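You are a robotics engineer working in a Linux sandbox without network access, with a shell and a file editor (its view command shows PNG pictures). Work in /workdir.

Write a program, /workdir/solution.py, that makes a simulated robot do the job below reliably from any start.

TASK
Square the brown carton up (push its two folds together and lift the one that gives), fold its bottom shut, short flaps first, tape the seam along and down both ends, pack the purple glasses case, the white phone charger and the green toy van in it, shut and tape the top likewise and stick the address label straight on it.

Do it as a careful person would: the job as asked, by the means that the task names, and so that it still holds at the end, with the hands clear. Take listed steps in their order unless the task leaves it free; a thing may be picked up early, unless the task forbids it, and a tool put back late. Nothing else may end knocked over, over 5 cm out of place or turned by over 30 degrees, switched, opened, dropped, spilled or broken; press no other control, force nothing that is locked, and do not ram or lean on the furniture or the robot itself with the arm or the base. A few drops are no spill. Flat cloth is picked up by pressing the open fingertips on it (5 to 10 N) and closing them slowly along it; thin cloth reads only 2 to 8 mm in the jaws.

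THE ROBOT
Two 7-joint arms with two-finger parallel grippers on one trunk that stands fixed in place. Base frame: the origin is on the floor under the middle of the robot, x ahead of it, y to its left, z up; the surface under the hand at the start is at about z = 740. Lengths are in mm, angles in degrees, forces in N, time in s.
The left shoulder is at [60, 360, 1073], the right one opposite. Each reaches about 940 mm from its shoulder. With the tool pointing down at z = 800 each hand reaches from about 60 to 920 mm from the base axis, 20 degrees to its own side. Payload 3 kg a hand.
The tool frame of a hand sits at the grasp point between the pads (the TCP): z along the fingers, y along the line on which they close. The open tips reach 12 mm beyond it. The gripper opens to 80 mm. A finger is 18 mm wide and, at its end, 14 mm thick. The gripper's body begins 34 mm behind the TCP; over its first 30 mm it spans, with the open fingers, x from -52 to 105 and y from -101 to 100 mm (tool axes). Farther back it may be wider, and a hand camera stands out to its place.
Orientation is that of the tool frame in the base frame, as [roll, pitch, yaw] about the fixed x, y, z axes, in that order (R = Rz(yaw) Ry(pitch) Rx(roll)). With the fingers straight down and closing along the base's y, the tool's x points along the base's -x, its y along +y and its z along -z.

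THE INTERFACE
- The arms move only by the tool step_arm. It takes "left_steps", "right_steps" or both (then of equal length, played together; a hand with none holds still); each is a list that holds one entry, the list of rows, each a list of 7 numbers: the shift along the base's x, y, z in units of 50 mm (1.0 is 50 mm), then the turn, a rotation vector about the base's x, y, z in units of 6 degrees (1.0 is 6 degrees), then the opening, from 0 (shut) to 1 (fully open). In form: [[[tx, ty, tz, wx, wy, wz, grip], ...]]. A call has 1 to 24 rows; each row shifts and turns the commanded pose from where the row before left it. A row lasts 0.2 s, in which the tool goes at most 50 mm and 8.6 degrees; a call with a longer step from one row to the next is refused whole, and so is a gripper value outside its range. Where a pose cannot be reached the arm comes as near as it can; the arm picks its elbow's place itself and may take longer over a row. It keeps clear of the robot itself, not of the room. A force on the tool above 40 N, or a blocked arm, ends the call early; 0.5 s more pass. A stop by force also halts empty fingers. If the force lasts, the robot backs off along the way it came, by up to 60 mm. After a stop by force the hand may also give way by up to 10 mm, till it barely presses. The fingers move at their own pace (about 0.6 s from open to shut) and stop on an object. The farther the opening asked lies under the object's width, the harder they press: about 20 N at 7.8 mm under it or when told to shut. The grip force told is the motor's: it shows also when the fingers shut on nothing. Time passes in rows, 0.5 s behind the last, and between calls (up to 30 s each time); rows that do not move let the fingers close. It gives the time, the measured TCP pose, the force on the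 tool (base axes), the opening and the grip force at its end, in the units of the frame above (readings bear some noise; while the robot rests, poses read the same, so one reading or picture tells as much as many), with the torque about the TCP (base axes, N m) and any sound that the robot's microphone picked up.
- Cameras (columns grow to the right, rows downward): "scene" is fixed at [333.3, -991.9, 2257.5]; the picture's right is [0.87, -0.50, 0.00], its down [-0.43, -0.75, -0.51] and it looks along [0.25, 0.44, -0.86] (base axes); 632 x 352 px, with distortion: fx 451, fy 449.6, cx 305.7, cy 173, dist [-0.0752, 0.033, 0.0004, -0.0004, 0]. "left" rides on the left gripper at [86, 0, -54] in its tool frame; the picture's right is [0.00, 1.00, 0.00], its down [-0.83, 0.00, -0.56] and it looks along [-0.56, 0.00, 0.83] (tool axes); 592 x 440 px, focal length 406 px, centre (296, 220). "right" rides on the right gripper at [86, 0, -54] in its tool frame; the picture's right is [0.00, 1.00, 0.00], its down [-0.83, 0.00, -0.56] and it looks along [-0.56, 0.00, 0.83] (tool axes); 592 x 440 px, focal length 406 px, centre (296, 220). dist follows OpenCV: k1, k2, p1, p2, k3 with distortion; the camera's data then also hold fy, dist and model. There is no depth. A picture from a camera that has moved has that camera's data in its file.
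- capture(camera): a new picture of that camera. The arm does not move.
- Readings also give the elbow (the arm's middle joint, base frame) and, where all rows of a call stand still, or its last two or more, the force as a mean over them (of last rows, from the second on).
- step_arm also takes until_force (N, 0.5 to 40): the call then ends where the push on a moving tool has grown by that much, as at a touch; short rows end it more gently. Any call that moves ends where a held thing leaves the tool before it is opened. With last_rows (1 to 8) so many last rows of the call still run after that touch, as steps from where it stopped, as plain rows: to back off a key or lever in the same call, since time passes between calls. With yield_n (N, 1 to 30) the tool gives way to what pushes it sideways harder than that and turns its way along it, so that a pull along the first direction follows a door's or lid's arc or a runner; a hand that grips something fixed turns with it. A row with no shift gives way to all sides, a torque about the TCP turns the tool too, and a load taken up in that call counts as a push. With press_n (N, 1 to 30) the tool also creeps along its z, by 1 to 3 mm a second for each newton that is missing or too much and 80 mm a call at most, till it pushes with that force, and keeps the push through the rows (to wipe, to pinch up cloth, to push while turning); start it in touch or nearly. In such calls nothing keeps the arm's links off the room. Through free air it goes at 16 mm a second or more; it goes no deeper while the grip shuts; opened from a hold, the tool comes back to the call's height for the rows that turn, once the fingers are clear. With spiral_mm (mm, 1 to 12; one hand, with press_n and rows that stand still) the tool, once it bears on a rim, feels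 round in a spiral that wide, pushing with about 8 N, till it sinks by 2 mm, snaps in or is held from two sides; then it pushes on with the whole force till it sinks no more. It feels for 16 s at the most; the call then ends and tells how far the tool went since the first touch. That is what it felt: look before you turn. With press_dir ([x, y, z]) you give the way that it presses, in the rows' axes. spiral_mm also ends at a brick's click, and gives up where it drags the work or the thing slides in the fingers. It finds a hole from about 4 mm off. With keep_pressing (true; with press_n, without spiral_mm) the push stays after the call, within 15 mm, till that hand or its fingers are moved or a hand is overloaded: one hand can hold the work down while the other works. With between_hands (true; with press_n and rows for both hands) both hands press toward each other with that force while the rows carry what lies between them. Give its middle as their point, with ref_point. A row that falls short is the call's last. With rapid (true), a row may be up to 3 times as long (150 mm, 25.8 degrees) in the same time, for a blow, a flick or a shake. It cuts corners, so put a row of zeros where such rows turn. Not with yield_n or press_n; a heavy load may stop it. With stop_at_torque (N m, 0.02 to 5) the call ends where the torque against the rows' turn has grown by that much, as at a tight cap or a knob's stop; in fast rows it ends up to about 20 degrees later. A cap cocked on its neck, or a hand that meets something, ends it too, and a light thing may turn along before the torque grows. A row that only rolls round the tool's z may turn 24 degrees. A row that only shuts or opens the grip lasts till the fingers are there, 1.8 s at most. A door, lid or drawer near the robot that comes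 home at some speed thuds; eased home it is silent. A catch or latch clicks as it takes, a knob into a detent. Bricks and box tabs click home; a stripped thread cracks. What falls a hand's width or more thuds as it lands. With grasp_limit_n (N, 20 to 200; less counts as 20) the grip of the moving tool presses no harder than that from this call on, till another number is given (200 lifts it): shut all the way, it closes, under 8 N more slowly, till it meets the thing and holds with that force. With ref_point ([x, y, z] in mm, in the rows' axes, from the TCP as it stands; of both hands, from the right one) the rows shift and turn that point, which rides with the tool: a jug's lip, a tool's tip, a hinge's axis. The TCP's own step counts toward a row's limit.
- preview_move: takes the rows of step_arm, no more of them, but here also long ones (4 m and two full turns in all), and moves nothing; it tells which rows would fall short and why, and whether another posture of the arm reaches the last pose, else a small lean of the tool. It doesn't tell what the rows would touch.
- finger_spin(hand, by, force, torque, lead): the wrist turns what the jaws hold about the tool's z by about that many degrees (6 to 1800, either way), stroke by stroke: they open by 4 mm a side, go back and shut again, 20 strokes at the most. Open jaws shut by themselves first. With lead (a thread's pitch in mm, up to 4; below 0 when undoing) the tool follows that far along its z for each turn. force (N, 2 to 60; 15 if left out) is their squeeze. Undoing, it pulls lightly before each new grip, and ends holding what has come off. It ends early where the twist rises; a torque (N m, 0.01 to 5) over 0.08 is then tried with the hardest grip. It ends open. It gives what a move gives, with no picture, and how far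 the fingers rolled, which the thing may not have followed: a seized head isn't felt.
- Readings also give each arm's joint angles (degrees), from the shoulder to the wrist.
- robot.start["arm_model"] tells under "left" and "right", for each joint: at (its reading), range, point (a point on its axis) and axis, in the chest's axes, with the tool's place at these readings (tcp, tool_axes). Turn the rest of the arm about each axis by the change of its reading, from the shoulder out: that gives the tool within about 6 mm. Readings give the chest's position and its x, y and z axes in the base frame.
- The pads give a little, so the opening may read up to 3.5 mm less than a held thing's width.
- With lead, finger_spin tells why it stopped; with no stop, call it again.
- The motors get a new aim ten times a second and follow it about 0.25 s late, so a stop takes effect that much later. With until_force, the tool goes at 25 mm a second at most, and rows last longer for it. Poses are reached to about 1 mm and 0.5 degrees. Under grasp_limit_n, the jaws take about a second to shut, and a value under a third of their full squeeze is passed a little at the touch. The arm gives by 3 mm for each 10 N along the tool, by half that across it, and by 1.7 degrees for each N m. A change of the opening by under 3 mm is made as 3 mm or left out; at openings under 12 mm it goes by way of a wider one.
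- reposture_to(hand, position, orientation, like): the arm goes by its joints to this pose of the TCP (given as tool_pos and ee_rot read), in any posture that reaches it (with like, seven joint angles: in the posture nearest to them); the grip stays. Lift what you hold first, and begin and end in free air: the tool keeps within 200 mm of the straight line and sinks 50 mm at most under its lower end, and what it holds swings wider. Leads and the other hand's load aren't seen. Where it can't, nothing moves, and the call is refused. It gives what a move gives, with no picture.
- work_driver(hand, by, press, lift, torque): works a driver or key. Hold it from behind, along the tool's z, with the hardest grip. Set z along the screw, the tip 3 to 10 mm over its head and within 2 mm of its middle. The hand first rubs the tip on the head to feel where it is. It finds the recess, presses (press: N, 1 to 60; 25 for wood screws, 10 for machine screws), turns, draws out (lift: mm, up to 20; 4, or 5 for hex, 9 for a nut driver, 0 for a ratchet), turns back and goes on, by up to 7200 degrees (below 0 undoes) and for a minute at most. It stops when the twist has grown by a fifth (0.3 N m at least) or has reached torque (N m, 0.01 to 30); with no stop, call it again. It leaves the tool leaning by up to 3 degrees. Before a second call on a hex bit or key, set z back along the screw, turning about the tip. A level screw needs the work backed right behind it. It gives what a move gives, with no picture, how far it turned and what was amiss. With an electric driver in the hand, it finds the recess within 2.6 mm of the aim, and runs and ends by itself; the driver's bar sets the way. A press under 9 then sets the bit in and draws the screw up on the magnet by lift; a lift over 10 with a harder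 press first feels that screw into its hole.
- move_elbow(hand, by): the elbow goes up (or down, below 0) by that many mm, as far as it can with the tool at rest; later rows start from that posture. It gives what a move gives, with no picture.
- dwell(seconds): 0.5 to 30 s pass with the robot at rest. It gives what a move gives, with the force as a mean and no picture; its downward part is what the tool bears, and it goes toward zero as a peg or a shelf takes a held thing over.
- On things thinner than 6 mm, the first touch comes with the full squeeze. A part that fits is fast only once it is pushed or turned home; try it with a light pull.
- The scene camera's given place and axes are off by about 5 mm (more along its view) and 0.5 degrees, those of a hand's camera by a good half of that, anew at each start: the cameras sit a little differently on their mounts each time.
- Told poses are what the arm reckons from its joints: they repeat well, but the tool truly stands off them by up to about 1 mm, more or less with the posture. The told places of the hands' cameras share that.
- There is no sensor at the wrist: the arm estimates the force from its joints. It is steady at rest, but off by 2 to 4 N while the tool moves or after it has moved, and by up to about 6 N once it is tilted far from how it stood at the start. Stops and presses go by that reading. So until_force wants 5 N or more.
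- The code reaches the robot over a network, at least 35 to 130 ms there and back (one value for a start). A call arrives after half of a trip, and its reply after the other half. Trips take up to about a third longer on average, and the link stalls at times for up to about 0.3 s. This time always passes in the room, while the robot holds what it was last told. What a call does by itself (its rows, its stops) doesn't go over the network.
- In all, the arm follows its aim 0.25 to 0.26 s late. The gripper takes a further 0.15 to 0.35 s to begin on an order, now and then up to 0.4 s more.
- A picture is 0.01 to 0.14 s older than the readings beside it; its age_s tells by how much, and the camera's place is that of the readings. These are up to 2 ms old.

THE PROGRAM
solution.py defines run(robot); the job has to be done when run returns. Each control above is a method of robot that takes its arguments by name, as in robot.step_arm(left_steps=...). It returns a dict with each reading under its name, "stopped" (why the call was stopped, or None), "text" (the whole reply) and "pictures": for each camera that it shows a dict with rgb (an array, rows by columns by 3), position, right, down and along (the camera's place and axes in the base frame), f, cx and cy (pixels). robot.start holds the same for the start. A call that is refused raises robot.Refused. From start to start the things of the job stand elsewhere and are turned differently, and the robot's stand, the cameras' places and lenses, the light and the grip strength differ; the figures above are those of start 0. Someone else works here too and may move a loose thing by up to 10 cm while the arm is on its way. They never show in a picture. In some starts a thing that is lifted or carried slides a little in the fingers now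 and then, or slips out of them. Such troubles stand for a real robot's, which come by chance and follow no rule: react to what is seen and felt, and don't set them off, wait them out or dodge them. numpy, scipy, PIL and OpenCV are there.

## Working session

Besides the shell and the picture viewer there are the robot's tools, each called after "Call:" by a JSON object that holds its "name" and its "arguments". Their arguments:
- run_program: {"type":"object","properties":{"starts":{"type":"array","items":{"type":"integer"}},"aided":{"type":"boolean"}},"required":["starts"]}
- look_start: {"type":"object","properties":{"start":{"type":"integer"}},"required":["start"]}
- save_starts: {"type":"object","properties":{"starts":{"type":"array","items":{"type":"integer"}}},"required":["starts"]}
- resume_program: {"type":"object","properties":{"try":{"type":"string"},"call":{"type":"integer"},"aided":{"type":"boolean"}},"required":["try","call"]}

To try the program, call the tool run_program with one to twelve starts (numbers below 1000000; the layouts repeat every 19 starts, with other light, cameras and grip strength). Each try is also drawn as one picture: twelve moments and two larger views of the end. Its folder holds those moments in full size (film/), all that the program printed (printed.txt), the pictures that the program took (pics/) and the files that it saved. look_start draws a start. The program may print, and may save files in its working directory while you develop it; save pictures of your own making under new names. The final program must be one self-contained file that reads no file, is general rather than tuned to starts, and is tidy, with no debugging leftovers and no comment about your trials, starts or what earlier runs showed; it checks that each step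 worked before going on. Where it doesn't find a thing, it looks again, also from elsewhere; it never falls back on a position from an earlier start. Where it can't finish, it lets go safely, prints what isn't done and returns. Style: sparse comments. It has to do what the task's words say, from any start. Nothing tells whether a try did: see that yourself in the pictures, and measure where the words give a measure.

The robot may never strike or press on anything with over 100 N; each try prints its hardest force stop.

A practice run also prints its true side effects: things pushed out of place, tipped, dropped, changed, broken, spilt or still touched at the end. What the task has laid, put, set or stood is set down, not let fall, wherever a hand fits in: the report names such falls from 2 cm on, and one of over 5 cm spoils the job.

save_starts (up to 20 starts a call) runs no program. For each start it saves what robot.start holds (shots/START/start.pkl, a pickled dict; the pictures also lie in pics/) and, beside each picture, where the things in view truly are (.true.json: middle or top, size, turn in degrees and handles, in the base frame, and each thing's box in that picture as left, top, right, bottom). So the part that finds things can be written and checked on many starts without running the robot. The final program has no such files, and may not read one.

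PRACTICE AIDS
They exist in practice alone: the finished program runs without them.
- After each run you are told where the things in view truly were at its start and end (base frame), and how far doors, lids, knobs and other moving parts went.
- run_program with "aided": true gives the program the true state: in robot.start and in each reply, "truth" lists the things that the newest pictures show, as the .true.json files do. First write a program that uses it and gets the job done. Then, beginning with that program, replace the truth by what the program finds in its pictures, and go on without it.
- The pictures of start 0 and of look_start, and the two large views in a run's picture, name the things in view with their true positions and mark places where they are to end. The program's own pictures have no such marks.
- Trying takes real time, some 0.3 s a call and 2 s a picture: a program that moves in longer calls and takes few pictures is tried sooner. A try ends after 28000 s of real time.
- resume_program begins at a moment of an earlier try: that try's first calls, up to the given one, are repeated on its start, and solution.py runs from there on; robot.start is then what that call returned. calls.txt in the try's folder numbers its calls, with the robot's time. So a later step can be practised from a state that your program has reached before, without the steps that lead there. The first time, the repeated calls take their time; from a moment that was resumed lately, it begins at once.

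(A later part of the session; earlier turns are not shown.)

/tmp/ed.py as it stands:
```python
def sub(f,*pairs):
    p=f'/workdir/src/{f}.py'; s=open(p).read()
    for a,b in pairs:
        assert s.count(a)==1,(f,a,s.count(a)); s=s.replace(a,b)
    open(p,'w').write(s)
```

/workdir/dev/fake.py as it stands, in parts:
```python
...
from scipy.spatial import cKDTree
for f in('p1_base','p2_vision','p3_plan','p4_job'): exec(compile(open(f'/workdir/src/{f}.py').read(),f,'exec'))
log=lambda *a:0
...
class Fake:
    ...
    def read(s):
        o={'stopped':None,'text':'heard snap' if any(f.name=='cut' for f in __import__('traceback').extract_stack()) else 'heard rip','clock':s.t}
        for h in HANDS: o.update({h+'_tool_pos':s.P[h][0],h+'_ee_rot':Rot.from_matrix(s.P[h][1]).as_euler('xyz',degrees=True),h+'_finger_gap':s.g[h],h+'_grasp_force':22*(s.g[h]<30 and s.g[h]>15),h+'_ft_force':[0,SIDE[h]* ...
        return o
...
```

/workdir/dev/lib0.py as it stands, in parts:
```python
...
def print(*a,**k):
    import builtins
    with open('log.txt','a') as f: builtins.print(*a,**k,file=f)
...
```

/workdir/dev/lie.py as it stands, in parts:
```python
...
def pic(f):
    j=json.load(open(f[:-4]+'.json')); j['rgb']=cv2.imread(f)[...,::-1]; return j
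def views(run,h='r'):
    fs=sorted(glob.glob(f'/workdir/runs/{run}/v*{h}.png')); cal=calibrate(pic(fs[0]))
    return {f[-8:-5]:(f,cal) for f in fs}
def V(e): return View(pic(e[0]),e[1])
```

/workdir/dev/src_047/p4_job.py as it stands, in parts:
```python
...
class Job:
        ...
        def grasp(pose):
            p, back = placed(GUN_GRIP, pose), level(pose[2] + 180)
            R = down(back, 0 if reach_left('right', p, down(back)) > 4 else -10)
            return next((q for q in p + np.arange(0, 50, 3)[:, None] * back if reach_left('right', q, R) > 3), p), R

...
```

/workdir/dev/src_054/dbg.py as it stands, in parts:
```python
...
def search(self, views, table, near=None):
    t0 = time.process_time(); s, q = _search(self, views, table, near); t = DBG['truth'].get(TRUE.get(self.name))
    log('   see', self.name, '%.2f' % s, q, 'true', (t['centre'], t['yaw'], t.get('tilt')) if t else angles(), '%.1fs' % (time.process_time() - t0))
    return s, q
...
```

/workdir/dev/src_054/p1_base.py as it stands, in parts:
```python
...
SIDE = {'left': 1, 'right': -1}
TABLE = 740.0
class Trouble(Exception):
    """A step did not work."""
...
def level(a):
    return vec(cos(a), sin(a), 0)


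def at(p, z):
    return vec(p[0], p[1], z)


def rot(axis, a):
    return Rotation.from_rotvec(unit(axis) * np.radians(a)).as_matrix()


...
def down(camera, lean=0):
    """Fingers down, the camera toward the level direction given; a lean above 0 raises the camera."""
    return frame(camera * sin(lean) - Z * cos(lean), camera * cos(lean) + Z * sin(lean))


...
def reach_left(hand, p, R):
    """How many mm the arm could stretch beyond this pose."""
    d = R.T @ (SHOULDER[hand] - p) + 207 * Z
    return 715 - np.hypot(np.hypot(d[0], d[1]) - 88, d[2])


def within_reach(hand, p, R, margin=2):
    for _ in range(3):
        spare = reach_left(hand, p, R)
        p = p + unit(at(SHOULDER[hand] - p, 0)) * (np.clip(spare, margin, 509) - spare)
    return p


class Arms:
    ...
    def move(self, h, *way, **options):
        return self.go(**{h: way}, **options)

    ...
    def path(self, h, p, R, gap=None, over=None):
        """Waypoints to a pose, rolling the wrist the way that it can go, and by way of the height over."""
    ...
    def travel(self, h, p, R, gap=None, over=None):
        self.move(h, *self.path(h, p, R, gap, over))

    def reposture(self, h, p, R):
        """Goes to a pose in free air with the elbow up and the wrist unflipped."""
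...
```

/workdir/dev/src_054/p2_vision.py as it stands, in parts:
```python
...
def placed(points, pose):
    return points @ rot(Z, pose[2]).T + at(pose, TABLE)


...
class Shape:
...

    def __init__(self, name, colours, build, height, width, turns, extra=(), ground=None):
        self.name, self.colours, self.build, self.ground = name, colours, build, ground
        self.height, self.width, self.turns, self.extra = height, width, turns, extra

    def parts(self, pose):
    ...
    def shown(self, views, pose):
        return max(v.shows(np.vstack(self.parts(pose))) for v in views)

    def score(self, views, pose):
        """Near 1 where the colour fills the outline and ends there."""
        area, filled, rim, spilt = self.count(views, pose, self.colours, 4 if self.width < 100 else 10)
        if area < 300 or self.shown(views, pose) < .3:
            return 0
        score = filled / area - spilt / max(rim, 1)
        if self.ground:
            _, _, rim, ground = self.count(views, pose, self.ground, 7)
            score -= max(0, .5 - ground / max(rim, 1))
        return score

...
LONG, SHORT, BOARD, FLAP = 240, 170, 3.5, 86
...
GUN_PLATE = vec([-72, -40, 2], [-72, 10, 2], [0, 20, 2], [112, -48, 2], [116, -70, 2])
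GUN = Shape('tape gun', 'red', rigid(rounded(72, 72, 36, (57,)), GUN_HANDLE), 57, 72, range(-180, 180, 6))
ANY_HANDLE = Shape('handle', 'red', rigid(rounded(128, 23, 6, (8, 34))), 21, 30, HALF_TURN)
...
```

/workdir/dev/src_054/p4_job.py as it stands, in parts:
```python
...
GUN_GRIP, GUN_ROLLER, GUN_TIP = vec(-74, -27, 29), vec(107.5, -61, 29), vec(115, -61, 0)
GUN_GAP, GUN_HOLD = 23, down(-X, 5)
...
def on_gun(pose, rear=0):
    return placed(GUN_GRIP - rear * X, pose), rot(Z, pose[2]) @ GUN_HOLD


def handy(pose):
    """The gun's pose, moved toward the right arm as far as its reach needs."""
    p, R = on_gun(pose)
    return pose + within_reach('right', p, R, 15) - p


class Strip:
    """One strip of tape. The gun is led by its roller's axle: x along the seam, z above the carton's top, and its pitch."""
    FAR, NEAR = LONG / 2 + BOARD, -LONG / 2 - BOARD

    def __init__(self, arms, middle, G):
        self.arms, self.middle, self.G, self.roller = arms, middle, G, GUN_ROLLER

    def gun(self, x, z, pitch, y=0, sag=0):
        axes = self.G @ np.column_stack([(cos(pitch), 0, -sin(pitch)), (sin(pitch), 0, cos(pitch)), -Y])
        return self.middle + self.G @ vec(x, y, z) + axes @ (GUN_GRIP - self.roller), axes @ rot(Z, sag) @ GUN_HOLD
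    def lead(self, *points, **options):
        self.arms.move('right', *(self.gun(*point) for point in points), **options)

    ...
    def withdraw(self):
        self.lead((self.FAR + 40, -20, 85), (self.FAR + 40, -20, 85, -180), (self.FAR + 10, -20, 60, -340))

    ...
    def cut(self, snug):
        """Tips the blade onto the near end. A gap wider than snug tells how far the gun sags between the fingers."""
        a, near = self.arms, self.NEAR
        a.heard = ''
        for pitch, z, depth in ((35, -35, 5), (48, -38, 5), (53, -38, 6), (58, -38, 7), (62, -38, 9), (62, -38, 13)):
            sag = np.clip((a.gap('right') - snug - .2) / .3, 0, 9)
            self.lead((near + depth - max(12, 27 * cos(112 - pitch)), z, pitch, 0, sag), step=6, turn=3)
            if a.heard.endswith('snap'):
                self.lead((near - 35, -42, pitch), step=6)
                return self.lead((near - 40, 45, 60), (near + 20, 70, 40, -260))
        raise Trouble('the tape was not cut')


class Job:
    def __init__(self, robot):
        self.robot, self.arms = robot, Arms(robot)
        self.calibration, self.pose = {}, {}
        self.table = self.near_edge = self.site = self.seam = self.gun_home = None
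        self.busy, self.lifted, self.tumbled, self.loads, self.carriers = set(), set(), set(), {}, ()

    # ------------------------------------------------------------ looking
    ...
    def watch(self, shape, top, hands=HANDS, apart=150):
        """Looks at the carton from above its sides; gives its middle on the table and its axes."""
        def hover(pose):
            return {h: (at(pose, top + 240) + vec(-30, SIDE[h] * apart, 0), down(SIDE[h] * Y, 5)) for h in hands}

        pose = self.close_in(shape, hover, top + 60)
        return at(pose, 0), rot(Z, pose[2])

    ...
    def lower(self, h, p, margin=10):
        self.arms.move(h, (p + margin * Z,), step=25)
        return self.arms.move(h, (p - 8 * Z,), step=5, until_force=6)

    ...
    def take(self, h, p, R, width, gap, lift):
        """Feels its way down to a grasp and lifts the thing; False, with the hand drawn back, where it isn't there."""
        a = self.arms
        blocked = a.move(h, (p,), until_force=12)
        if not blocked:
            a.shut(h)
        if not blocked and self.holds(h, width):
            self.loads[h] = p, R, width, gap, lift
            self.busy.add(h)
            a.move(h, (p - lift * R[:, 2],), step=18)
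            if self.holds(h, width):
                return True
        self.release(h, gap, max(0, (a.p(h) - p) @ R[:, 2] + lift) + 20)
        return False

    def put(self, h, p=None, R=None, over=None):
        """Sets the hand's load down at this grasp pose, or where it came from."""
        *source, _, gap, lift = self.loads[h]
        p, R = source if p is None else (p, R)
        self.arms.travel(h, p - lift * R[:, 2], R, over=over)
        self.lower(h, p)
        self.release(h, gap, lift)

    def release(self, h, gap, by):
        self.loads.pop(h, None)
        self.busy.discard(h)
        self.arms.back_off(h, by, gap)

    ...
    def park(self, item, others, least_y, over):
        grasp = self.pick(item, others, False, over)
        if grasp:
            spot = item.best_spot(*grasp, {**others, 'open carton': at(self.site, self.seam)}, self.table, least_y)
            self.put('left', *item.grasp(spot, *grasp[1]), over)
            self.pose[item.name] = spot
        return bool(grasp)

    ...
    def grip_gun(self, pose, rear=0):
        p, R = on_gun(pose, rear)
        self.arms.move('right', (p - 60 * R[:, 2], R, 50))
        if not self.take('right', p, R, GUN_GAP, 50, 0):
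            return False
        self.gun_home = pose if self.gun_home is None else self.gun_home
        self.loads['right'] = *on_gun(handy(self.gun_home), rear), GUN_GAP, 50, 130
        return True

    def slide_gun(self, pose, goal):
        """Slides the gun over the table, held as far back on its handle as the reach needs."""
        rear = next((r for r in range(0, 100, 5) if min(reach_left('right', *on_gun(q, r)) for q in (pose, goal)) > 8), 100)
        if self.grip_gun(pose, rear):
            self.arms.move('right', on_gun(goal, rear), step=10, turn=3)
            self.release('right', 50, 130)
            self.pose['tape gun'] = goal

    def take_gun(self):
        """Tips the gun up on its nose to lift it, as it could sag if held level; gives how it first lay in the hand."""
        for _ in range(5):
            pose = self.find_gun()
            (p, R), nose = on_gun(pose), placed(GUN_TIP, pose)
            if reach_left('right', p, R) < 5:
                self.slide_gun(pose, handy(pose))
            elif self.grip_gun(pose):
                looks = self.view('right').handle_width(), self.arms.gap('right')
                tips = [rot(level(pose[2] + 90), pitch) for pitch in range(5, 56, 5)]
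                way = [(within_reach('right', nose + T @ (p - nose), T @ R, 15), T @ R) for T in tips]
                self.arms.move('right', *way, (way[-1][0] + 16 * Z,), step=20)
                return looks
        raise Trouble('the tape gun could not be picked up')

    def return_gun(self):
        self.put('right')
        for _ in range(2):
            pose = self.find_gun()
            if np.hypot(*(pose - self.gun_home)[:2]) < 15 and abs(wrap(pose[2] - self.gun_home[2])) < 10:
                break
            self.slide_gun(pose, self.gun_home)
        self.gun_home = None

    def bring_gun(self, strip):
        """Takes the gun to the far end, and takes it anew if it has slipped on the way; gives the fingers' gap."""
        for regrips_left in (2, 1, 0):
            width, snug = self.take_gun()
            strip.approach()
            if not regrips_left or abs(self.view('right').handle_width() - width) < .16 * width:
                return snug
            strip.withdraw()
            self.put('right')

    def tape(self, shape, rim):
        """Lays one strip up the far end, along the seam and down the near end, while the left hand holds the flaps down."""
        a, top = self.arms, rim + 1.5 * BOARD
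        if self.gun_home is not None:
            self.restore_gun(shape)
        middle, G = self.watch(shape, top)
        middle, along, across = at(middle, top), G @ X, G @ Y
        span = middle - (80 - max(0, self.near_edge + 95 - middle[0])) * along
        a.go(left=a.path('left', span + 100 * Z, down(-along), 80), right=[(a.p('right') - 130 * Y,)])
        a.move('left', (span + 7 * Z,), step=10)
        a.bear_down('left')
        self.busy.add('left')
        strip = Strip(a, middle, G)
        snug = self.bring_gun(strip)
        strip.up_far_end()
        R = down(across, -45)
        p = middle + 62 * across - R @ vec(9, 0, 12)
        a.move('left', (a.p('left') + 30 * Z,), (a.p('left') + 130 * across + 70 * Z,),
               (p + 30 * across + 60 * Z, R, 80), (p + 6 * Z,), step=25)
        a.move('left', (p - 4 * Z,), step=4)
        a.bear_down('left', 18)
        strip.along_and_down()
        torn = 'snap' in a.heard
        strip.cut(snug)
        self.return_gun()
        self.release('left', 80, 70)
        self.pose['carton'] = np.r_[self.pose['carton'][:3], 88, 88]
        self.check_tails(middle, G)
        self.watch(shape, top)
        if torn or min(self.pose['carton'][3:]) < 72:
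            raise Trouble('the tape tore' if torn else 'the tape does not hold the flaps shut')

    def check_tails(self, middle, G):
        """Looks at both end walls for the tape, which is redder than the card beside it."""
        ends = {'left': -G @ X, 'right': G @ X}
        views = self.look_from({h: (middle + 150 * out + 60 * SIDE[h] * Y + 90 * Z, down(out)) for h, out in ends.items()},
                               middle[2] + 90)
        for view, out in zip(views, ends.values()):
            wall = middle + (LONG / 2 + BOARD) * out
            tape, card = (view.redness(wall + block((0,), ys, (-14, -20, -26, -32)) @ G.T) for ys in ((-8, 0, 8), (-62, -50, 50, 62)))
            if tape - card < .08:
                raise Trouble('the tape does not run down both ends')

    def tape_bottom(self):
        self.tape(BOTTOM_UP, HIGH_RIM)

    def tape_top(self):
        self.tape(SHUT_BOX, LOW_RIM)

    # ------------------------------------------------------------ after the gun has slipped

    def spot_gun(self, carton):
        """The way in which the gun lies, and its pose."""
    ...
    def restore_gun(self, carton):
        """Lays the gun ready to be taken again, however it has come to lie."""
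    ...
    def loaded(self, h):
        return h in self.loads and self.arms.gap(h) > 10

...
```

```bash
cd /workdir; sed -n 760,1002p src/p4_job.py; cat src/dbg.py
```

```text
            a.both([pushing(first, 66, 80), pushing(first, 66)], step=25)
            a.both([pushing(k, 62) for k in (25, 45, 65, 82, 97, 75, 50, 35)] + [pushing(35, 62, 70)], step=12)
            self.pose['carton'][3:5] = -48
        raise Trouble('the top flaps do not stay open')

    def within(self, x, z):
        """The left hand in the open carton. It is nearly as long, so it has to tilt to reach far off the middle."""
        pose, tilt = self.pose['carton'], np.interp(x, (-23, -18, 0), (14, 6, 0))
        return placed(vec(x - 2.5, -7, z), pose), rot(level(pose[2] + 90), tilt) @ down(level(pose[2] - 90), Item.LEAN)

    def along_carton(self, item):
        return at(self.pose[item.name][:2] - self.pose['carton'][:2], 0) @ level(self.pose['carton'][2])

    def middle_taken(self, item):
        return any(abs(self.along_carton(other)) < 50 for other in ITEMS[:ITEMS.index(item)])

    def shift_carton(self, to):
        if np.hypot(*(self.pose['carton'][:2] - to[:2])) > 45:
            self.slide_carton('right', to, 48)
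            self.arms.back_off('right', 70, 30)

    def fetch(self, item):
        """Takes an item as it is to go in. One that lies too close to something is first put elsewhere."""
        def others():
            return self.others(item.name, open=self.pose['carton'])

        for _ in range(3):
            self.shift_carton(self.site)
            if self.pick(item, others(), True, OVER_FLAPS):
                return
            for away in (0, 110):
                self.shift_carton(self.site - away * Y)
                if self.park(item, others(), self.site[1] + 200, OVER_FLAPS):
                    break
        raise Trouble(f'there is no room to take the {item.name}')

    def set_in(self, item, x):
        """Sets an item down in the carton, this far from its middle; gives how far above the floor it came to rest."""
        a = self.arms
        self.fetch(item)
        self.lifted.add(item.name)
        a.move('left', (at(a.p('left'), OVER_FLAPS),))
        self.watch(OPEN_BOX, LOW_RIM + FLAP, ('right',), 280)
        a.travel('left', *self.within(0, OVER_FLAPS - TABLE))
        p, R = self.within(x, 0)
        tilt = angle_between(R, a.R('left'))
        height = BOARD + item.grip * cos(tilt) + item.width / 2 * sin(tilt)
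        if not a.move('left', self.within(0, height + 40), self.within(x, height + 18), (p + (height + 10) * Z,),
                      step=10, turn=3, until_force=10):
            self.lower('left', p + height * Z)
        elif a.p('left')[2] > p[2] + height + 45:
            raise Trouble(f'the {item.name} does not go in')
        rest = a.p('left')[2] - p[2] - height
        self.release('left', item.gap - (0 if x else 10), 22)
        return rest if rest > 15 else 0

    def push_aside(self, end, rest):
        """Lowers the shut fingers beside an item in the carton and opens them, which pushes it toward that end."""
        a, z, x = self.arms, 39 + rest, -18.5 * end - 1.5
        a.move('left', self.within(0, z + 36), (*self.within(x, z + 36), 0, 5), step=20, turn=4)
        a.move('left', self.within(x, z), step=10, until_force=10)
        a.move('left', (None, None, 54, 5), (*self.within(5 * end - 1, z), 54), (None, None, 80, 4),
               (*self.within(0, z + 12), 60), step=6)

    def look_in(self, item):
        """Whether the item is seen in the carton, on its floor or on top of another."""
        a = self.arms
        if a.p('left')[2] < LOW_RIM:
            a.move('left', (*self.within(0, 95), 80), step=30)
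        p, R = self.within(0, OVER_FLAPS + 30 - TABLE)
        a.travel('left', p + 220 * Y, R, 80, OVER_FLAPS)
        self.watch(OPEN_BOX, LOW_RIM + FLAP, ('right',), 280)
        views = self.apart_from_its_like(item.shape, self.look_from({'left': self.within(0, OVER_FLAPS + 30 - TABLE)}))
        carton = self.pose['carton']
        guesses = [np.r_[placed(vec(x, y, 0), carton)[:2], carton[2] + turn]
                   for x in range(-90, 91, 20) for y in (-35, 0, 35) for turn in range(0, 360, 45)]
        for rise in (0, 38):
            raised = [v.changed(place=v.place - rise * Z) for v in views]
            guesses.sort(key=lambda q: -item.shape.score(raised, q))
            score, pose = max((item.shape.fit(raised, q) for q in guesses[:4]), key=lambda fit: fit[0])
            if score > .45:
                self.pose[item.name] = pose
                return True
        return False

    def pack(self, item, x):
        """Packs an item in the carton's middle or, set down at x on a short flap, at that end."""
        end, rest = np.sign(x), 0
        if item.name in self.lifted and self.look_in(item):
            along = self.along_carton(item)
            end = abs(end) * np.sign(along) * (abs(along) > 18 and not self.middle_taken(item))
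        else:
            rest = self.set_in(item, x)
        for _ in range(2):
            if end:
                self.push_aside(end, rest)
            if not self.look_in(item):
                raise Trouble(f'the {item.name} is not seen in the carton')
            if not end or self.along_carton(item) * end > item.width / 2 + 40:
                return

    def pack_case(self):
        self.pack(ITEMS[0], -23)

    def pack_charger(self):
        self.pack(ITEMS[1], -18 * np.sign(self.along_carton(ITEMS[0])))

    def pack_van(self):
        self.pack(ITEMS[2], 0)

    # ------------------------------------------------------------ labelling

    def label_pinch(self, pose, z):
        """The pose that holds the label's near third bent up, the rest lying at this pose and height."""
        d = level(pose[2])
        R = frame(d * cos(50) - Z * sin(50), np.cross(Z, d))
        return at(pose, z) - 19 * d - 35 * R[:, 2], R

    def peel_label(self):
        a = self.arms

        def hover(pose):
            d = level(pose[2])
            return {'left': (at(pose, TABLE + 215) - 110 * d, down(-d))}

        pose = self.close_in(LABEL, hover, TABLE + 215)
        d = level(pose[2])
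        p, R = self.label_pinch(pose, TABLE + 75.5)
        astride = at(pose, TABLE + 74) - 41 * d - 12 * R[:, 2]
        a.move('left', (astride - 25 * d + 110 * Z, R, 28), (astride - 25 * d + 45 * Z,))
        if a.move('left', (astride - 25 * d,), (astride,), until_force=12):
            raise Trouble('something is in the way to the label')
        a.move('left', (p, R, 0, 6), (None, None, 0, 4))
        a.move('left', (p - 10 * d + 40 * Z,), step=6)
        a.move('left', (p - 50 * d + 150 * Z,), step=12)
        if LABEL.score([self.view('left')], pose) > .5:
            raise Trouble('the label did not come off its feeder')
        self.busy.add('left')

    def stick_label(self):
        a = self.arms
        top = LOW_RIM + 1.5 * BOARD
        middle, G = self.watch(SHUT_BOX, top, ('right',), 200)
        along, across = G @ X, G @ Y
        centre = at(middle, top) - 13 * along - 43 * across
        p, R = self.label_pinch(np.r_[centre[:2], self.pose['carton'][2]], top + 1)
        press = down(along, -18)

        def pressing(x, y, z):
            return centre + G @ vec(x, y, z) - press @ vec(9, 0, 12), press

        if 'left' in self.busy:
            a.go(left=[(p + 12 * along + 110 * Z, R)], right=a.path('right', *pressing(90, -160, 170), 80))
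            a.move('left', (p + 14 * along + 62 * Z,), step=15)
            a.move('left', (p + 10 * along + 25 * Z,), (p,), step=5)
            a.move('right', pressing(90, -68, 110), pressing(70, -68, 50), pressing(46, -68, 8), step=30)
            a.move('right', pressing(46, -68, -5), step=4)
            self.busy.discard('left')
            a.move('left', (None, None, 14, 4), (p - 8 * along - 8 * Z,), (p - 60 * along - 8 * Z,), step=4)
            a.move('left', (p - 90 * along + 60 * Z,), (p + vec(-90, 260, 120),))
            a.move('right', pressing(46, -68, 25), step=15)
        else:
            a.go(left=[(at(middle, 1100) + 300 * Y,)], right=a.path('right', *pressing(42, 0, 100), 30))
        for x in (42, 4, -22, -44):
            a.move('right', (*pressing(x, 0, 25), 30), pressing(x, 0, 6), step=20)
            a.move('right', pressing(x, 0, -5), (None, None, None, 2), pressing(x, 0, 6), pressing(x, 0, 25), step=5)
        self.pose['label'] = np.r_[centre[:2], self.pose['carton'][2]]
        self.watch(STUCK_LABEL, top)
        if abs(wrap(self.pose['label'][2] - self.pose['carton'][2], 180)) > 6:
            raise Trouble('the label is askew')

    # ------------------------------------------------------------ the whole

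    def steps(self):
        return (('find the things', self.survey), ('make room', self.clear_table), ('open the carton', self.erect),
                ('square it and fold its short bottom flaps', self.fold_bottom_short_flaps),
                ('fold its long bottom flaps', self.fold_bottom_long_flaps), ('tape the bottom', self.tape_bottom),
                ('turn the carton over', self.turn_over), ('spread its top flaps', self.spread_top),
                ('pack the case', self.pack_case), ('pack the charger', self.pack_charger), ('pack the van', self.pack_van),
                ('fold the short top flaps', self.fold_top_short_flaps), ('fold the long top flaps', self.fold_top_long_flaps),
                ('tape the top', self.tape_top), ('peel the label off', self.peel_label),
                ('stick the label on', self.stick_label))

    def loaded(self, h):
        return h in self.loads and self.arms.gap(h) > 10

    def put_back(self, h):
        a = self.arms
        with suppress(Trouble):
            clear = at(a.p(h), max(a.p(h)[2], 1000) + 60)
            a.move(h, (clear,), (clear + SIDE[h] * max(0, 260 - SIDE[h] * (clear - self.site)[1]) * Y,), step=25)
            return self.put(h, over=TABLE + 230)
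        with suppress(Trouble):
            if self.loaded(h):
                p, R, *_ = self.loads[h]
                a.reposture(h, p - 280 * R[:, 2], R)
                self.put(h)

    def let_go(self):
        """Sets down what the hands hold, but for the label, and lifts them clear. Nothing is let fall."""
        a = self.arms
        with suppress(Trouble):
            if self.carriers:
                a.go(**{h: [(a.p(h) - 150 * Z,)] for h in self.carriers}, until_force=7)
        self.carriers = ()
        for h in HANDS[::-1]:
            if self.loaded(h):
                self.put_back(h)
            if self.loaded(h):
                continue
            with suppress(Trouble):
                if h in self.busy and h not in self.loads and a.gap(h) < 1.5:
                    a.back_off(h, 60)
                else:
                    self.release(h, min(80, a.gap(h) + 25), 60)
            with suppress(Trouble):
                a.move(h, (at(a.p(h), max(a.p(h)[2], 1100)),), step=30)
            with suppress(Trouble):
                if h not in self.busy and a.p(h)[2] > 1050:
                    a.reposture(h, vec(LOOKOUTS[0][h]) + SIDE[h] * 60 * Y, DOWN)

    def attempt(self, step):
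        """Gives a step six tries; where all fail, tells what went wrong."""
        for _ in range(6):
            try:
                return step()
            except Trouble as why:
                trouble = why
                self.let_go()
            if self.loads:
                break
        return trouble


def run(robot):
    job = Job(robot)
    steps = job.steps()
    for i, (_, step) in enumerate(steps):
        trouble = job.attempt(step)
        if trouble:
            print(f'Stopped: {trouble}. Not done:', ', '.join(name for name, _ in steps[i:]))
            return
    print('The carton is packed, taped and labelled.')

# ==== DEV ONLY ====
import pickle, json, sys, base64, traceback, builtins, time
np.set_printoptions(precision=1, suppress=True, linewidth=200)
JOINTS = True
DBG = {'calls': 0, 'truth': {}, 'pics': 0}
def log(*a):
    with open('log.txt', 'a') as f: builtins.print(*a, file=f)
class Spy:
    def __init__(s, r): s._r = r; s.start = r.start; s.Refused = r.Refused; s._t(r.start)
    def _t(s, o):
        t = o.get('truth') or []
        if isinstance(t, dict): t = t['things']
        if t: DBG['truth'] = {x['name']: x for x in t}
        DBG['last'] = o
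    def __getattr__(s, n):
        def f(**k):
            DBG['calls'] += 1
            o = getattr(s._r, n)(**k); s._t(o)
            if n == 'capture':
                p = o['pictures'][k['camera']]; name = 'v%03d%s' % (DBG['calls'], k['camera'][0])
                cv2.imwrite(name + '.png', p['rgb'][..., ::-1])
                json.dump({**{a: np.asarray(v).tolist() for a, v in p.items() if a != 'rgb'}, 'truth': DBG['truth']}, open(name + '.json', 'w'))
            elif n in ('step_arm', 'reposture_to'):
                fr = sys._getframe(1)
                while isinstance(fr.f_locals.get('self'), Arms) or fr.f_code.co_name == 'lead': fr = fr.f_back
                odd = [l for l in o['text'].split('\n') if l and not l.startswith(('left_', 'right_', 'right j', 'left j', 'chest', 'clock', 'stops so far'))]
                hs = ' '.join('%s %s F%s g%.1f/%.0f' % (h[0].upper(), ','.join('%.0f' % x for x in o[h + '_tool_pos']), ','.join('%.0f' % x for x in o[h + '_ft_force']), o[h + '_finger_gap'], o[h + '_grasp_force']) + (' q' + ','.join('%.0f' % x for x in o[h + '_joint angles']) if JOINTS else '') for h in HANDS if h + '_steps' in k or k.get('hand') == h)
                log('%d t%.0f %s:%d' % (DBG['calls'], o['clock'], fr.f_code.co_name, fr.f_lineno - JOBLINE), hs, angles(), ' '.join(odd)[:150])
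            return o
        return f
def angles():
    T = DBG['truth']; s = ' '.join(''.join(w[0] for w in n.split()[2:]) + '%.0f' % t['now'] for n, t in sorted(T.items()) if 'now' in t and (abs(t['now']) > 2.5 and ('flap' in n or 'left wall' in n) and not ('bottom' in n and abs(t['now'] - 90) < 2) and not ('wall' in n and abs(t['now'] - 89) < 2)))
    return '|' + s + ' ' + carton()
def carton():
    T = DBG['truth']
    for e in ('bottom', 'top'):
        for a, b in (('front', 'back'), ('left', 'right')):
            A_, B_ = T.get(f'brown carton {a} {e} flap'), T.get(f'brown carton {b} {e} flap')
            if A_ and B_:
                c = (vec(A_['pivot']) + vec(B_['pivot'])) / 2
                return '@%.0f,%.0f,%.0f %s%.0f' % (*c, e[0] + a[0], wrap(heading(A_['axis']), 180))
    return ''
TRUE = {'glasses case': 'purple glasses case', 'charger': 'white phone charger', 'toy van': 'green toy van', 'label': 'address label', 'tape gun': 'red tape gun'}
_search = Shape.search
def search(self, views, table, near=None):
    t0 = time.process_time(); s, q = _search(self, views, table, near); t = DBG['truth'].get(TRUE.get(self.name))
    log('   see', self.name, '%.2f' % s, q, 'true', (t['centre'], t['yaw'], t.get('tilt')) if t else angles(), '%.1fs' % (time.process_time() - t0))
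    return s, q
Shape.search = search
def _logged(cls, name, fmt):
    f = getattr(cls, name)
    def g(s, *a, **k):
        r = f(s, *a, **k); log('   ' + fmt(s, r, *a)); return r
    setattr(cls, name, g)
_logged(View, 'handle_width', lambda s, r: 'gun %.3f' % r)
_logged(View, 'redness', lambda s, r, p: 'redness %.2f' % r)
_logged(Job, 'look_in', lambda s, r, it: 'look_in %s %s x%.0f true %s' % (r, s.pose[it.name], s.along_carton(it), DBG['truth'].get(TRUE[it.name], {}).get('centre')))
def run(robot):
    robot = Spy(robot); job = Job(robot); steps = job.steps(); first = 0
    if STATES:
        key = min(STATES, key=lambda k: np.abs(vec(k) - np.r_[robot.start['clock'], robot.start['left_tool_pos'], robot.start['right_tool_pos']]).sum())
        st = pickle.loads(base64.b64decode(STATES[key])); first = st.pop('next'); DBG['calls'] = st.pop('calls')
        job.arms.aim, job.arms.grip = st.pop('aim'), st.pop('grip')
        st.pop('holding', None)
        job.__dict__.update(st)
    names = [s.__name__ for _, s in steps]
    if isinstance(first, str): first = names.index(first)
    for i in range(first, len(steps)):
        log('==', names[i])
        def step():
            try: return steps[i][1]()
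            except Exception as why:
                log('FAILED', traceback.format_exc()[-700:] if not isinstance(why, Trouble) else why); builtins.print('FAILED', names[i], why)
                for c in ('scene', 'left', 'right'): robot.capture(camera=c)
                raise
        try:
            if step() if ONCE else job.attempt(step): return
        except Exception: return
        if SHOTS: robot.capture(camera='scene')
        st = {k: v for k, v in job.__dict__.items() if k not in ('robot', 'arms')}
        st.update(aim=job.arms.aim, grip=job.arms.grip, next=names[i + 1] if i + 1 < len(names) else len(names), calls=DBG['calls'])
        o = job.arms.now
        pickle.dump(((o['clock'], *o['left_tool_pos'], *o['right_tool_pos']), st), open(f'st_{names[i]}.pkl', 'wb'))
        log('== done', names[i], 'call', DBG['calls'], 'real', time.strftime('%H:%M:%S'), 'site', job.site, 'edge', job.near_edge)
        if names[i] == STOP: return
    builtins.print('ALL DONE', round(job.arms.now['clock']))
_logged(Job, 'spot_gun', lambda s, r, c: 'spot %d %s centre %s true %s' % (r[0].roll, r[1], placed(r[0].rolled(vec(-34, -9, 29)), r[1]), [DBG['truth'].get('red tape gun', {}).get(k) for k in ('centre', 'yaw', 'tilt')]))
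```

```bash
cd /workdir; cat > /tmp/e55.py <<'EOF'
exec(open('/tmp/ed.py').read())
sub('p2_vision',
("""    def __init__(self, name, colours, build, height, width, turns, extra=(), ground=None):
        self.name, self.colours, self.build, self.ground = name, colours, build, ground
        self.height, self.width, self.turns, self.extra = height, width, turns, extra
""","""    def __init__(self, name, colours, build, height, width, turns, extra=(), ground=None, least_shown=.3):
        self.name, self.colours, self.build, self.ground = name, colours, build, ground
        self.height, self.width, self.turns, self.extra, self.least_shown = height, width, turns, extra, least_shown
"""),
("self.shown(views, pose) < .3:","self.shown(views, pose) < self.least_shown:"),
("57, 72, range(-180, 180, 6))","57, 72, range(-180, 180, 6), least_shown=.6)"))
sub('p4_job',
('''class Strip:
''','''def tipping(pose):
    """The right hand's poses that tip the gun up on its nose."""
    (p, R), nose = on_gun(pose), placed(GUN_TIP, pose)
    tips = [rot(level(pose[2] + 90), pitch) for pitch in range(5, 56, 5)]
    return [(within_reach('right', nose + T @ (p - nose), T @ R, 15), T @ R) for T in tips]


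class Strip:
'''),
('''                self.lead((near - 35, -42, pitch), step=6)
                return self.lead((near - 40, 45, 60), (near + 20, 70, 40, -260))
        raise Trouble('the tape was not cut')
''','''                return self.lead((near - 35, -42, pitch), step=6)
        raise Trouble('the tape was not cut')

    def leave(self):
        self.lead((self.NEAR - 40, 45, 60), (self.NEAR + 20, 70, 45, -260))
'''),
("""        self.busy, self.lifted, self.tumbled, self.loads, self.carriers = set(), set(), set(), {}, ()
""","""        self.busy, self.lifted, self.tumbled, self.taped = set(), set(), set(), set()
        self.loads, self.carriers = {}, ()
"""),
('''    def put(self, h, p=None, R=None, over=None):
        """Sets the hand's load down at this grasp pose, or where it came from."""
        *source, _, gap, lift = self.loads[h]
        p, R = source if p is None else (p, R)
        self.arms.travel(h, p - lift * R[:, 2], R, over=over)
        self.lower(h, p)
        self.release(h, gap, lift)
''','''    def put(self, p, R, over):
        """Sets the left hand's load down at this grasp pose."""
        *_, gap, lift = self.loads['left']
        self.arms.travel('left', p - lift * R[:, 2], R, over=over)
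        self.lower('left', p)
        self.release('left', gap, lift)
'''),
("self.loads[h] = p, R, width, gap, lift","self.loads[h] = p, R, gap, lift"),
("self.put('left', *item.grasp(spot, *grasp[1]), over)","self.put(*item.grasp(spot, *grasp[1]), over)"),
("""        self.loads['right'] = *on_gun(handy(self.gun_home), rear), GUN_GAP, 50, 130
""",""),
("""        if self.grip_gun(pose, rear):
            self.arms.move""","""        if self.grip_gun(pose, rear):
            del self.loads['right']
            self.arms.move"""),
("""            (p, R), nose = on_gun(pose), placed(GUN_TIP, pose)
            if reach_left('right', p, R) < 5:
""","""            if reach_left('right', *on_gun(pose)) < 5:
"""),
("""                tips = [rot(level(pose[2] + 90), pitch) for pitch in range(5, 56, 5)]
                way = [(within_reach('right', nose + T @ (p - nose), T @ R, 15), T @ R) for T in tips]
""","""                way = tipping(pose)
"""),
("""    def return_gun(self):
        self.put('right')
        for _ in range(2):
""",'''    def lay_gun(self):
        """Sets the gun down on its nose and lowers its handle."""
        a, pose = self.arms, handy(self.gun_home)
        way = [on_gun(pose), *tipping(pose)]
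        p, R = way[-1]
        a.travel('right', p + 60 * Z, R)
        self.lower('right', p, 30)
        early = max(0, a.p('right')[2] - p[2]) / (len(way) - 1)
        a.move('right', *[(p + (3 + k * early) * Z, R) for k, (p, R) in enumerate(way)][::-1], step=20)
        self.lower('right', way[0][0], 3)
        self.release('right', 50, 130)

    def slide_gun_home(self):
        for _ in range(2):
'''),
("""            strip.withdraw()
            self.put('right')

    def tape(self, shape, rim):
        \"\"\"Lays one strip up the far end, along the seam and down the near end, while the left hand holds the flaps down.\"\"\"
        a, top = self.arms, rim + 1.5 * BOARD
        if self.gun_home is not None:
            self.restore_gun(shape)
""","""            strip.withdraw()
            self.lay_gun()

    def lay_strip(self, shape, top):
        \"\"\"Lays one strip up the far end, along the seam and down the near end, while the left hand holds the flaps down.\"\"\"
        a = self.arms
"""),
("""        a.move('left', (span + 7 * Z,), step=10)
""","""        a.move('left', (span + 17 * Z,), step=10)
        a.move('left', (span + 7 * Z,), step=4)
"""),
("""        self.return_gun()
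        self.release('left', 80, 70)
        self.pose['carton'] = np.r_[self.pose['carton'][:3], 88, 88]
        self.check_tails(middle, G)
        self.watch(shape, top)
        if torn or min(self.pose['carton'][3:]) < 72:
            raise Trouble('the tape tore' if torn else 'the tape does not hold the flaps shut')

    def check_tails(self, middle, G):
        \"\"\"Looks at both end walls for the tape, which is redder than the card beside it.\"\"\"
""","""        self.pose['carton'] = np.r_[self.pose['carton'][:3], 88, 88]
        if not torn:
            self.taped.add(shape)
        strip.leave()
        self.lay_gun()
        self.release('left', 80, 70)

    def tape(self, shape, rim):
        top = rim + 1.5 * BOARD
        if self.gun_home is not None:
            self.restore_gun(shape)
        if shape not in self.taped:
            self.lay_strip(shape, top)
        self.slide_gun_home()
        if shape not in self.taped:
            raise Trouble('the tape tore')
        self.taped.remove(shape)
        self.check_tails(top)
        self.watch(shape, top)
        if min(self.pose['carton'][3:]) < 72:
            raise Trouble('the tape does not hold the flaps shut')

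    def check_tails(self, top):
        \"\"\"Looks at both end walls for the tape, which is redder than the card beside it.\"\"\"
        middle, G = at(self.pose['carton'], top), rot(Z, self.pose['carton'][2])
"""),
("""        a = self.arms
        with suppress(Trouble):
            clear = at(a.p(h), max(a.p(h)[2], 1000) + 60)
            a.move(h, (clear,), (clear + SIDE[h] * max(0, 260 - SIDE[h] * (clear - self.site)[1]) * Y,), step=25)
            return self.put(h, over=TABLE + 230)
        with suppress(Trouble):
            if self.loaded(h):
                p, R, *_ = self.loads[h]
                a.reposture(h, p - 280 * R[:, 2], R)
                self.put(h)
""","""        a, (p, R, *_) = self.arms, self.loads[h]

        def set_down():
            return self.put(p, R, TABLE + 230) if h == 'left' else self.lay_gun()

        with suppress(Trouble):
            clear = at(a.p(h), max(a.p(h)[2], 1000) + 60)
            a.move(h, (clear,), (clear + SIDE[h] * max(0, 260 - SIDE[h] * (clear - self.site)[1]) * Y,), step=25)
            return set_down()
        with suppress(Trouble):
            if self.loaded(h):
                a.reposture(h, p - 280 * R[:, 2], R)
                set_down()
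"""))
EOF
python3 /tmp/e55.py; grep -n "self.put(" src/p4_job.py; cat dev/fk.sh; cat dev/lie.py | head -40; sed -n 1,200p dev/fake.py
```

```text
259:            self.put(*item.grasp(spot, *grasp[1]), over)
982:            return self.put(p, R, TABLE + 230) if h == 'left' else self.lay_gun()
cd /workdir; (python3 dev/fake.py noik 0 1 2 3 4 5 6 7 8 9 > /tmp/f1 &  python3 dev/fake.py noik 10 11 12 13 14 15 16 17 18 > /tmp/f2; wait); cat /tmp/f1 /tmp/f2 | grep -v -e " hands " -e "left table" -e " reach 2" -e times
import sys,glob,json,cv2,numpy as np
src=''.join(open(f'/workdir/src/{p}.py').read() for p in ('p1_base','p2_vision','p3_plan','p4_job')); exec(src)
def pic(f):
    j=json.load(open(f[:-4]+'.json')); j['rgb']=cv2.imread(f)[...,::-1]; return j
def views(run,h='r'):
    fs=sorted(glob.glob(f'/workdir/runs/{run}/v*{h}.png')); cal=calibrate(pic(fs[0]))
    return {f[-8:-5]:(f,cal) for f in fs}
def V(e): return View(pic(e[0]),e[1])
import sys,pickle,json,glob,time,traceback
from scipy.spatial import cKDTree
for f in('p1_base','p2_vision','p3_plan','p4_job'): exec(compile(open(f'/workdir/src/{f}.py').read(),f,'exec'))
log=lambda *a:0
A=vec; Rot=Rotation
exec(open('/workdir/dev/kin.py').read())
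exec(open('/workdir/dev/lay.py').read().split("if __name__")[0])
exec('NAMES'+open('/workdir/dev/t_vis.py').read().split("NAMES",1)[1].split("def err")[0])
np.set_printoptions(precision=0,suppress=True,linewidth=200)
S9=things(9); GUNS={7:None}
class Fake:
    class Refused(Exception): pass
    def __init__(s,n,ik):
        s.start=pickle.load(open(f'/workdir/shots/{n}/start.pkl','rb')); s.arm={h:Arm(s.start,h) for h in HANDS}; s.ik=ik
        s.q={h:s.arm[h].at for h in HANDS}; s.t=0; s.calls=0; s.pics=0; s.g={h:80 for h in HANDS}; s.msg={}
        s.P={h:(vec(s.start[h+'_tool_pos']),Rot.from_euler('xyz',s.start[h+'_ee_rot'],degrees=True).as_matrix()) for h in HANDS}
    def note(s,kind,v,txt):
        fr=sys._getframe(2)
        while isinstance(fr.f_locals.get('self'),Arms): fr=fr.f_back
        k=(s.stage,f'{fr.f_code.co_name}:{fr.f_lineno}',kind)
        if k not in s.msg or v<s.msg[k][0]: s.msg[k]=(v,txt)
    def reposture_to(s,hand,position,orientation,like):
        s.P[hand]=vec(position),Rot.from_euler('xyz',orientation,degrees=True).as_matrix(); s.q[hand]=s.arm[hand].ik(*s.P[hand],like)[0]; return s.read()
    def step_arm(s,**k):
        s.calls+=1; rows={h:k[h+'_steps'][0] for h in HANDS if h+'_steps' in k}; n=len(list(rows.values())[0]); assert all(len(r)==n for r in rows.values()) and n<=24
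        s.t+=.6
        for i in range(n):
            dt=.2
            for h,r in rows.items():
                r=vec(r[i]); assert np.linalg.norm(r[:3])<=1 and np.linalg.norm(r[3:6])<=1.43
                if 'until_force' in k: dt=max(dt,np.linalg.norm(r[:3])*2)
                p,R=s.P[h]; p=p+50*r[:3]; R=Rot.from_rotvec(np.radians(6*r[3:6])).as_matrix()@R; s.P[h]=p,R; s.g[h]=80*r[6]
                if s.ik:
                    s.q[h],e=s.arm[h].ik(p,R,s.q[h],it=10,center=6)
                    if e>2: s.q[h],e=s.arm[h].ik(p,R,s.q[h],it=30)
                    if e>2: s.note(h+' ik',-e,f'{p} q{s.q[h]}')
                rl=reach_left(h,p,R)
                if rl>500: s.note(h+' inner',-rl,f'{p}')
                if rl<2.5: s.note(h+' reach',rl,f'{p}')
            H={h:hand_points(*s.P[h],s.g[h]) for h in HANDS}
            if np.linalg.norm(s.P['left'][0]-s.P['right'][0])<400:
                d=cKDTree(H['left']).query(H['right'])[0].min()
                if d<32: s.note('hands',d,f"{s.P['left'][0]} {s.P['right'][0]}")
            for h in rows:
                if H[h][:,2].min()<741: s.note(h+' table',H[h][:,2].min()-740,'')
                for name,q in s.job.others().items():
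                    if name=='tape gun' and ('right' in s.job.loads or 'tape' in s.stage and h=='right'): continue
                    if h=='left' and ('pack' in s.stage or 'room' in s.stage) and name!='label' or name=='label' and 'label' in s.stage: continue
                    c=clearance(H[h],{name:q})
                    if c<6: s.note(h+' '+name,c,f'{s.P[h][0]}')
            s.t+=dt
        return s.read()
    def read(s):
        o={'stopped':None,'text':'heard snap' if any(f.name=='cut' for f in __import__('traceback').extract_stack()) else 'heard rip','clock':s.t}
        for h in HANDS: o.update({h+'_tool_pos':s.P[h][0],h+'_ee_rot':Rot.from_matrix(s.P[h][1]).as_euler('xyz',degrees=True),h+'_finger_gap':s.g[h],h+'_grasp_force':22*(s.g[h]<30 and s.g[h]>15),h+'_ft_force':[0,SIDE[h]*10*(abs(s.P[h][0][1]-s.job.site[1])<103 if s.job.site is not None else 0),16]})
        return o
LEFT=json.load(open('/workdir/dev/left.json'))
GUNPOS=json.load(open('/workdir/dev/guns.json'))
def play(n,ik=True):
    T=things(n); r=Fake(n,ik); job=r.job=Job(r)
    if 'red tape gun' not in T and str(n) in GUNPOS: T['red tape gun']=dict(centre=GUNPOS[str(n)][:2]+[769],yaw=GUNPOS[str(n)][2])
    c=tpose(T,LYING)
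    if 'red tape gun' not in T: T['red tape gun']=dict(centre=at(c,769)+vec(14+(c[2]+90)*-1,-326,0),yaw=5)
    edge=590 if n==14 else 541
    class V:
        def redness(s,p): return len(p)==12
        def handle_width(s): return .3
        place=np.zeros(3)
        def changed(s,**k): return s
        def table(s): return vec([edge,-800],[edge,LEFT[n]],[1200,-800],[1200,LEFT[n]])
    def view(h): r.pics+=1; return V()
    job.view=view; job.holds=lambda h,w:True
    def find(shape,views,among=()):
        if shape.name not in job.pose: job.pose[shape.name]=tpose(T,shape)
        for it,e in zip(ITEMS,()):
            if shape is it.shape and job.arms.p('left')[2]>LOW_RIM+FLAP+85 and 'pack' in r.stage and abs(job.arms.p('left')[1]-job.site[1])<30: job.pose[shape.name]=job.site+vec(88*e,0,0)
        job.pose[shape.name]=job.pose[shape.name].copy(); return True
    job.find=find; out=[]
    for it,e in zip(ITEMS,(-1,1,0)):
        it.shape.fit=lambda v,q,e=e:(.8,job.site+vec(88*e,0,0)); it.shape.score=lambda v,q:0
    LABEL.score=lambda v,q:0; job.apart_from_its_like=lambda s,v:v
    for name,step in job.steps():
        r.stage=name; t0=r.t; before={k:v.copy() for k,v in job.pose.items()}
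        try: step()
        except Trouble as why: print('  TROUBLE',name,why); break
        out.append(round(r.t-t0))
        if name=='make room': print('  parked',{k:v for k,v in job.pose.items() if not np.allclose(v,before[k])})
        if name=='open the carton': print('  carton',before['carton'],'->',job.pose['carton'],'site',job.site)
    print('  times',out,round(r.t),'calls',r.calls,'pics',r.pics)
    for k,(v,t) in r.msg.items(): print('  ',*k,'%.0f'%v,t)
for n in sys.argv[1:]:
    if n!='noik': print('layout',n); play(int(n),'noik' not in sys.argv)
```

```bash
cd /workdir; sed -i 's/(self.NEAR + 20, 70, 45, -260)/(self.NEAR + 20, 70, 40, -260)/' src/p4_job.py; cat > dev/t_gun.py <<'EOF'
exec(open('/workdir/dev/lie.py').read())
import re,os
np.set_printoptions(precision=1,suppress=True)
for d in sorted(glob.glob('/workdir/runs/05[234]_*')):
    run=os.path.basename(d)
    try: L,R=views(run,'l'),views(run,'r')
    except Exception as e: continue
    if '002' not in L: continue
    vs=[V(L['002']),V(R['003'])]
    table=cv2.convexHull(np.float32(np.vstack([v.table() for v in vs])))
    s,q=GUN.search(vs,table)
    t=pic(R['003'][0])['truth'].get('red tape gun',{})
    print(run,'%.2f'%s,q,'shown %.2f'%(GUN.shown(vs,q) if q is not None else 0),t.get('centre'),t.get('yaw'))
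EOF
python3 dev/t_gun.py
```

```text
052_start152 0.94 [ 802.  -608.5   -7.6] shown 1.00 None None
052_start153 0.93 [ 860.4 -591.2   33.2] shown 1.00 None None
052_start154 0.96 [ 838.8 -558.4    7. ] shown 1.00 None None
052_start155 0.91 [ 779.  -577.3   10.4] shown 1.00 None None
052_start156 0.91 [ 886.4 -611.3   10.6] shown 0.98 None None
052_start157 0.93 [ 783.6 -576.1   10.4] shown 1.00 None None
052_start158 0.95 [ 777.9 -677.7   10. ] shown 1.00 None None
052_start159 0.92 [ 789.2 -632.7   -0.4] shown 1.00 None None
052_start160 0.91 [ 776.5 -605.2    7.4] shown 1.00 None None
052_start161 0.94 [ 782.1 -581.9   10.1] shown 1.00 None None
052_start162 0.95 [ 845.3 -585.6   -5.8] shown 1.00 None None
052_start163 0.94 [ 848.7 -482.    10.5] shown 1.00 None None
053_start164 0.93 [ 843.8 -552.8   26.9] shown 1.00 None None
053_start165 0.92 [ 795.6 -569.    12.6] shown 1.00 None None
053_start166 0.92 [ 913.5 -482.7    4.9] shown 1.00 None None
053_start167 0.94 [ 776.9 -628.1    9.9] shown 1.00 None None
053_start168 0.94 [ 796.8 -633.1   -0.8] shown 1.00 None None
053_start169 0.92 [ 783.2 -678.9    9.8] shown 1.00 None None
053_start170 0.94 [ 864.6 -652.6   -5.5] shown 0.92 None None
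053_start171 0.95 [ 804.  -616.9   -8. ] shown 1.00 None None
053_start172 0.94 [ 863.  -593.6   33.2] shown 1.00 None None
053_start173 0.94 [ 835.1 -555.5    7.2] shown 1.00 None None
053_start174 0.94 [ 776.8 -578.8   10.2] shown 1.00 None None
053_start175 0.93 [ 891.3 -610.5   11.1] shown 0.97 None None
054_start115 0.92 [ 858.1 -590.5   33.1] shown 1.00 None None
054_start122 0.91 [ 776.8 -610.5    6.8] shown 1.00 None None
054_start124 0.95 [ 839.5 -588.5   -6.5] shown 1.00 None None
054_start152 0.93 [ 801.8 -608.6   -7.7] shown 1.00 None None
054_start157 0.93 [ 783.6 -576.1   10.4] shown 1.00 None None
054_start159 0.92 [ 789.2 -632.7   -0.5] shown 1.00 None None
054_start162 0.95 [ 845.5 -585.9   -5.8] shown 1.00 None None
054_start163 0.94 [ 848.6 -482.1   10.5] shown 1.00 None None
054_start169 0.92 [ 783.5 -678.8   10.3] shown 1.00 None None
054_start170 0.94 [ 864.6 -652.6   -5.5] shown 0.92 None None
054_start176 0.93 [ 781.1 -580.7   10.3] shown 1.00 None None
054_start177 0.94 [ 778.8 -681.3   10.1] shown 1.00 None None
```

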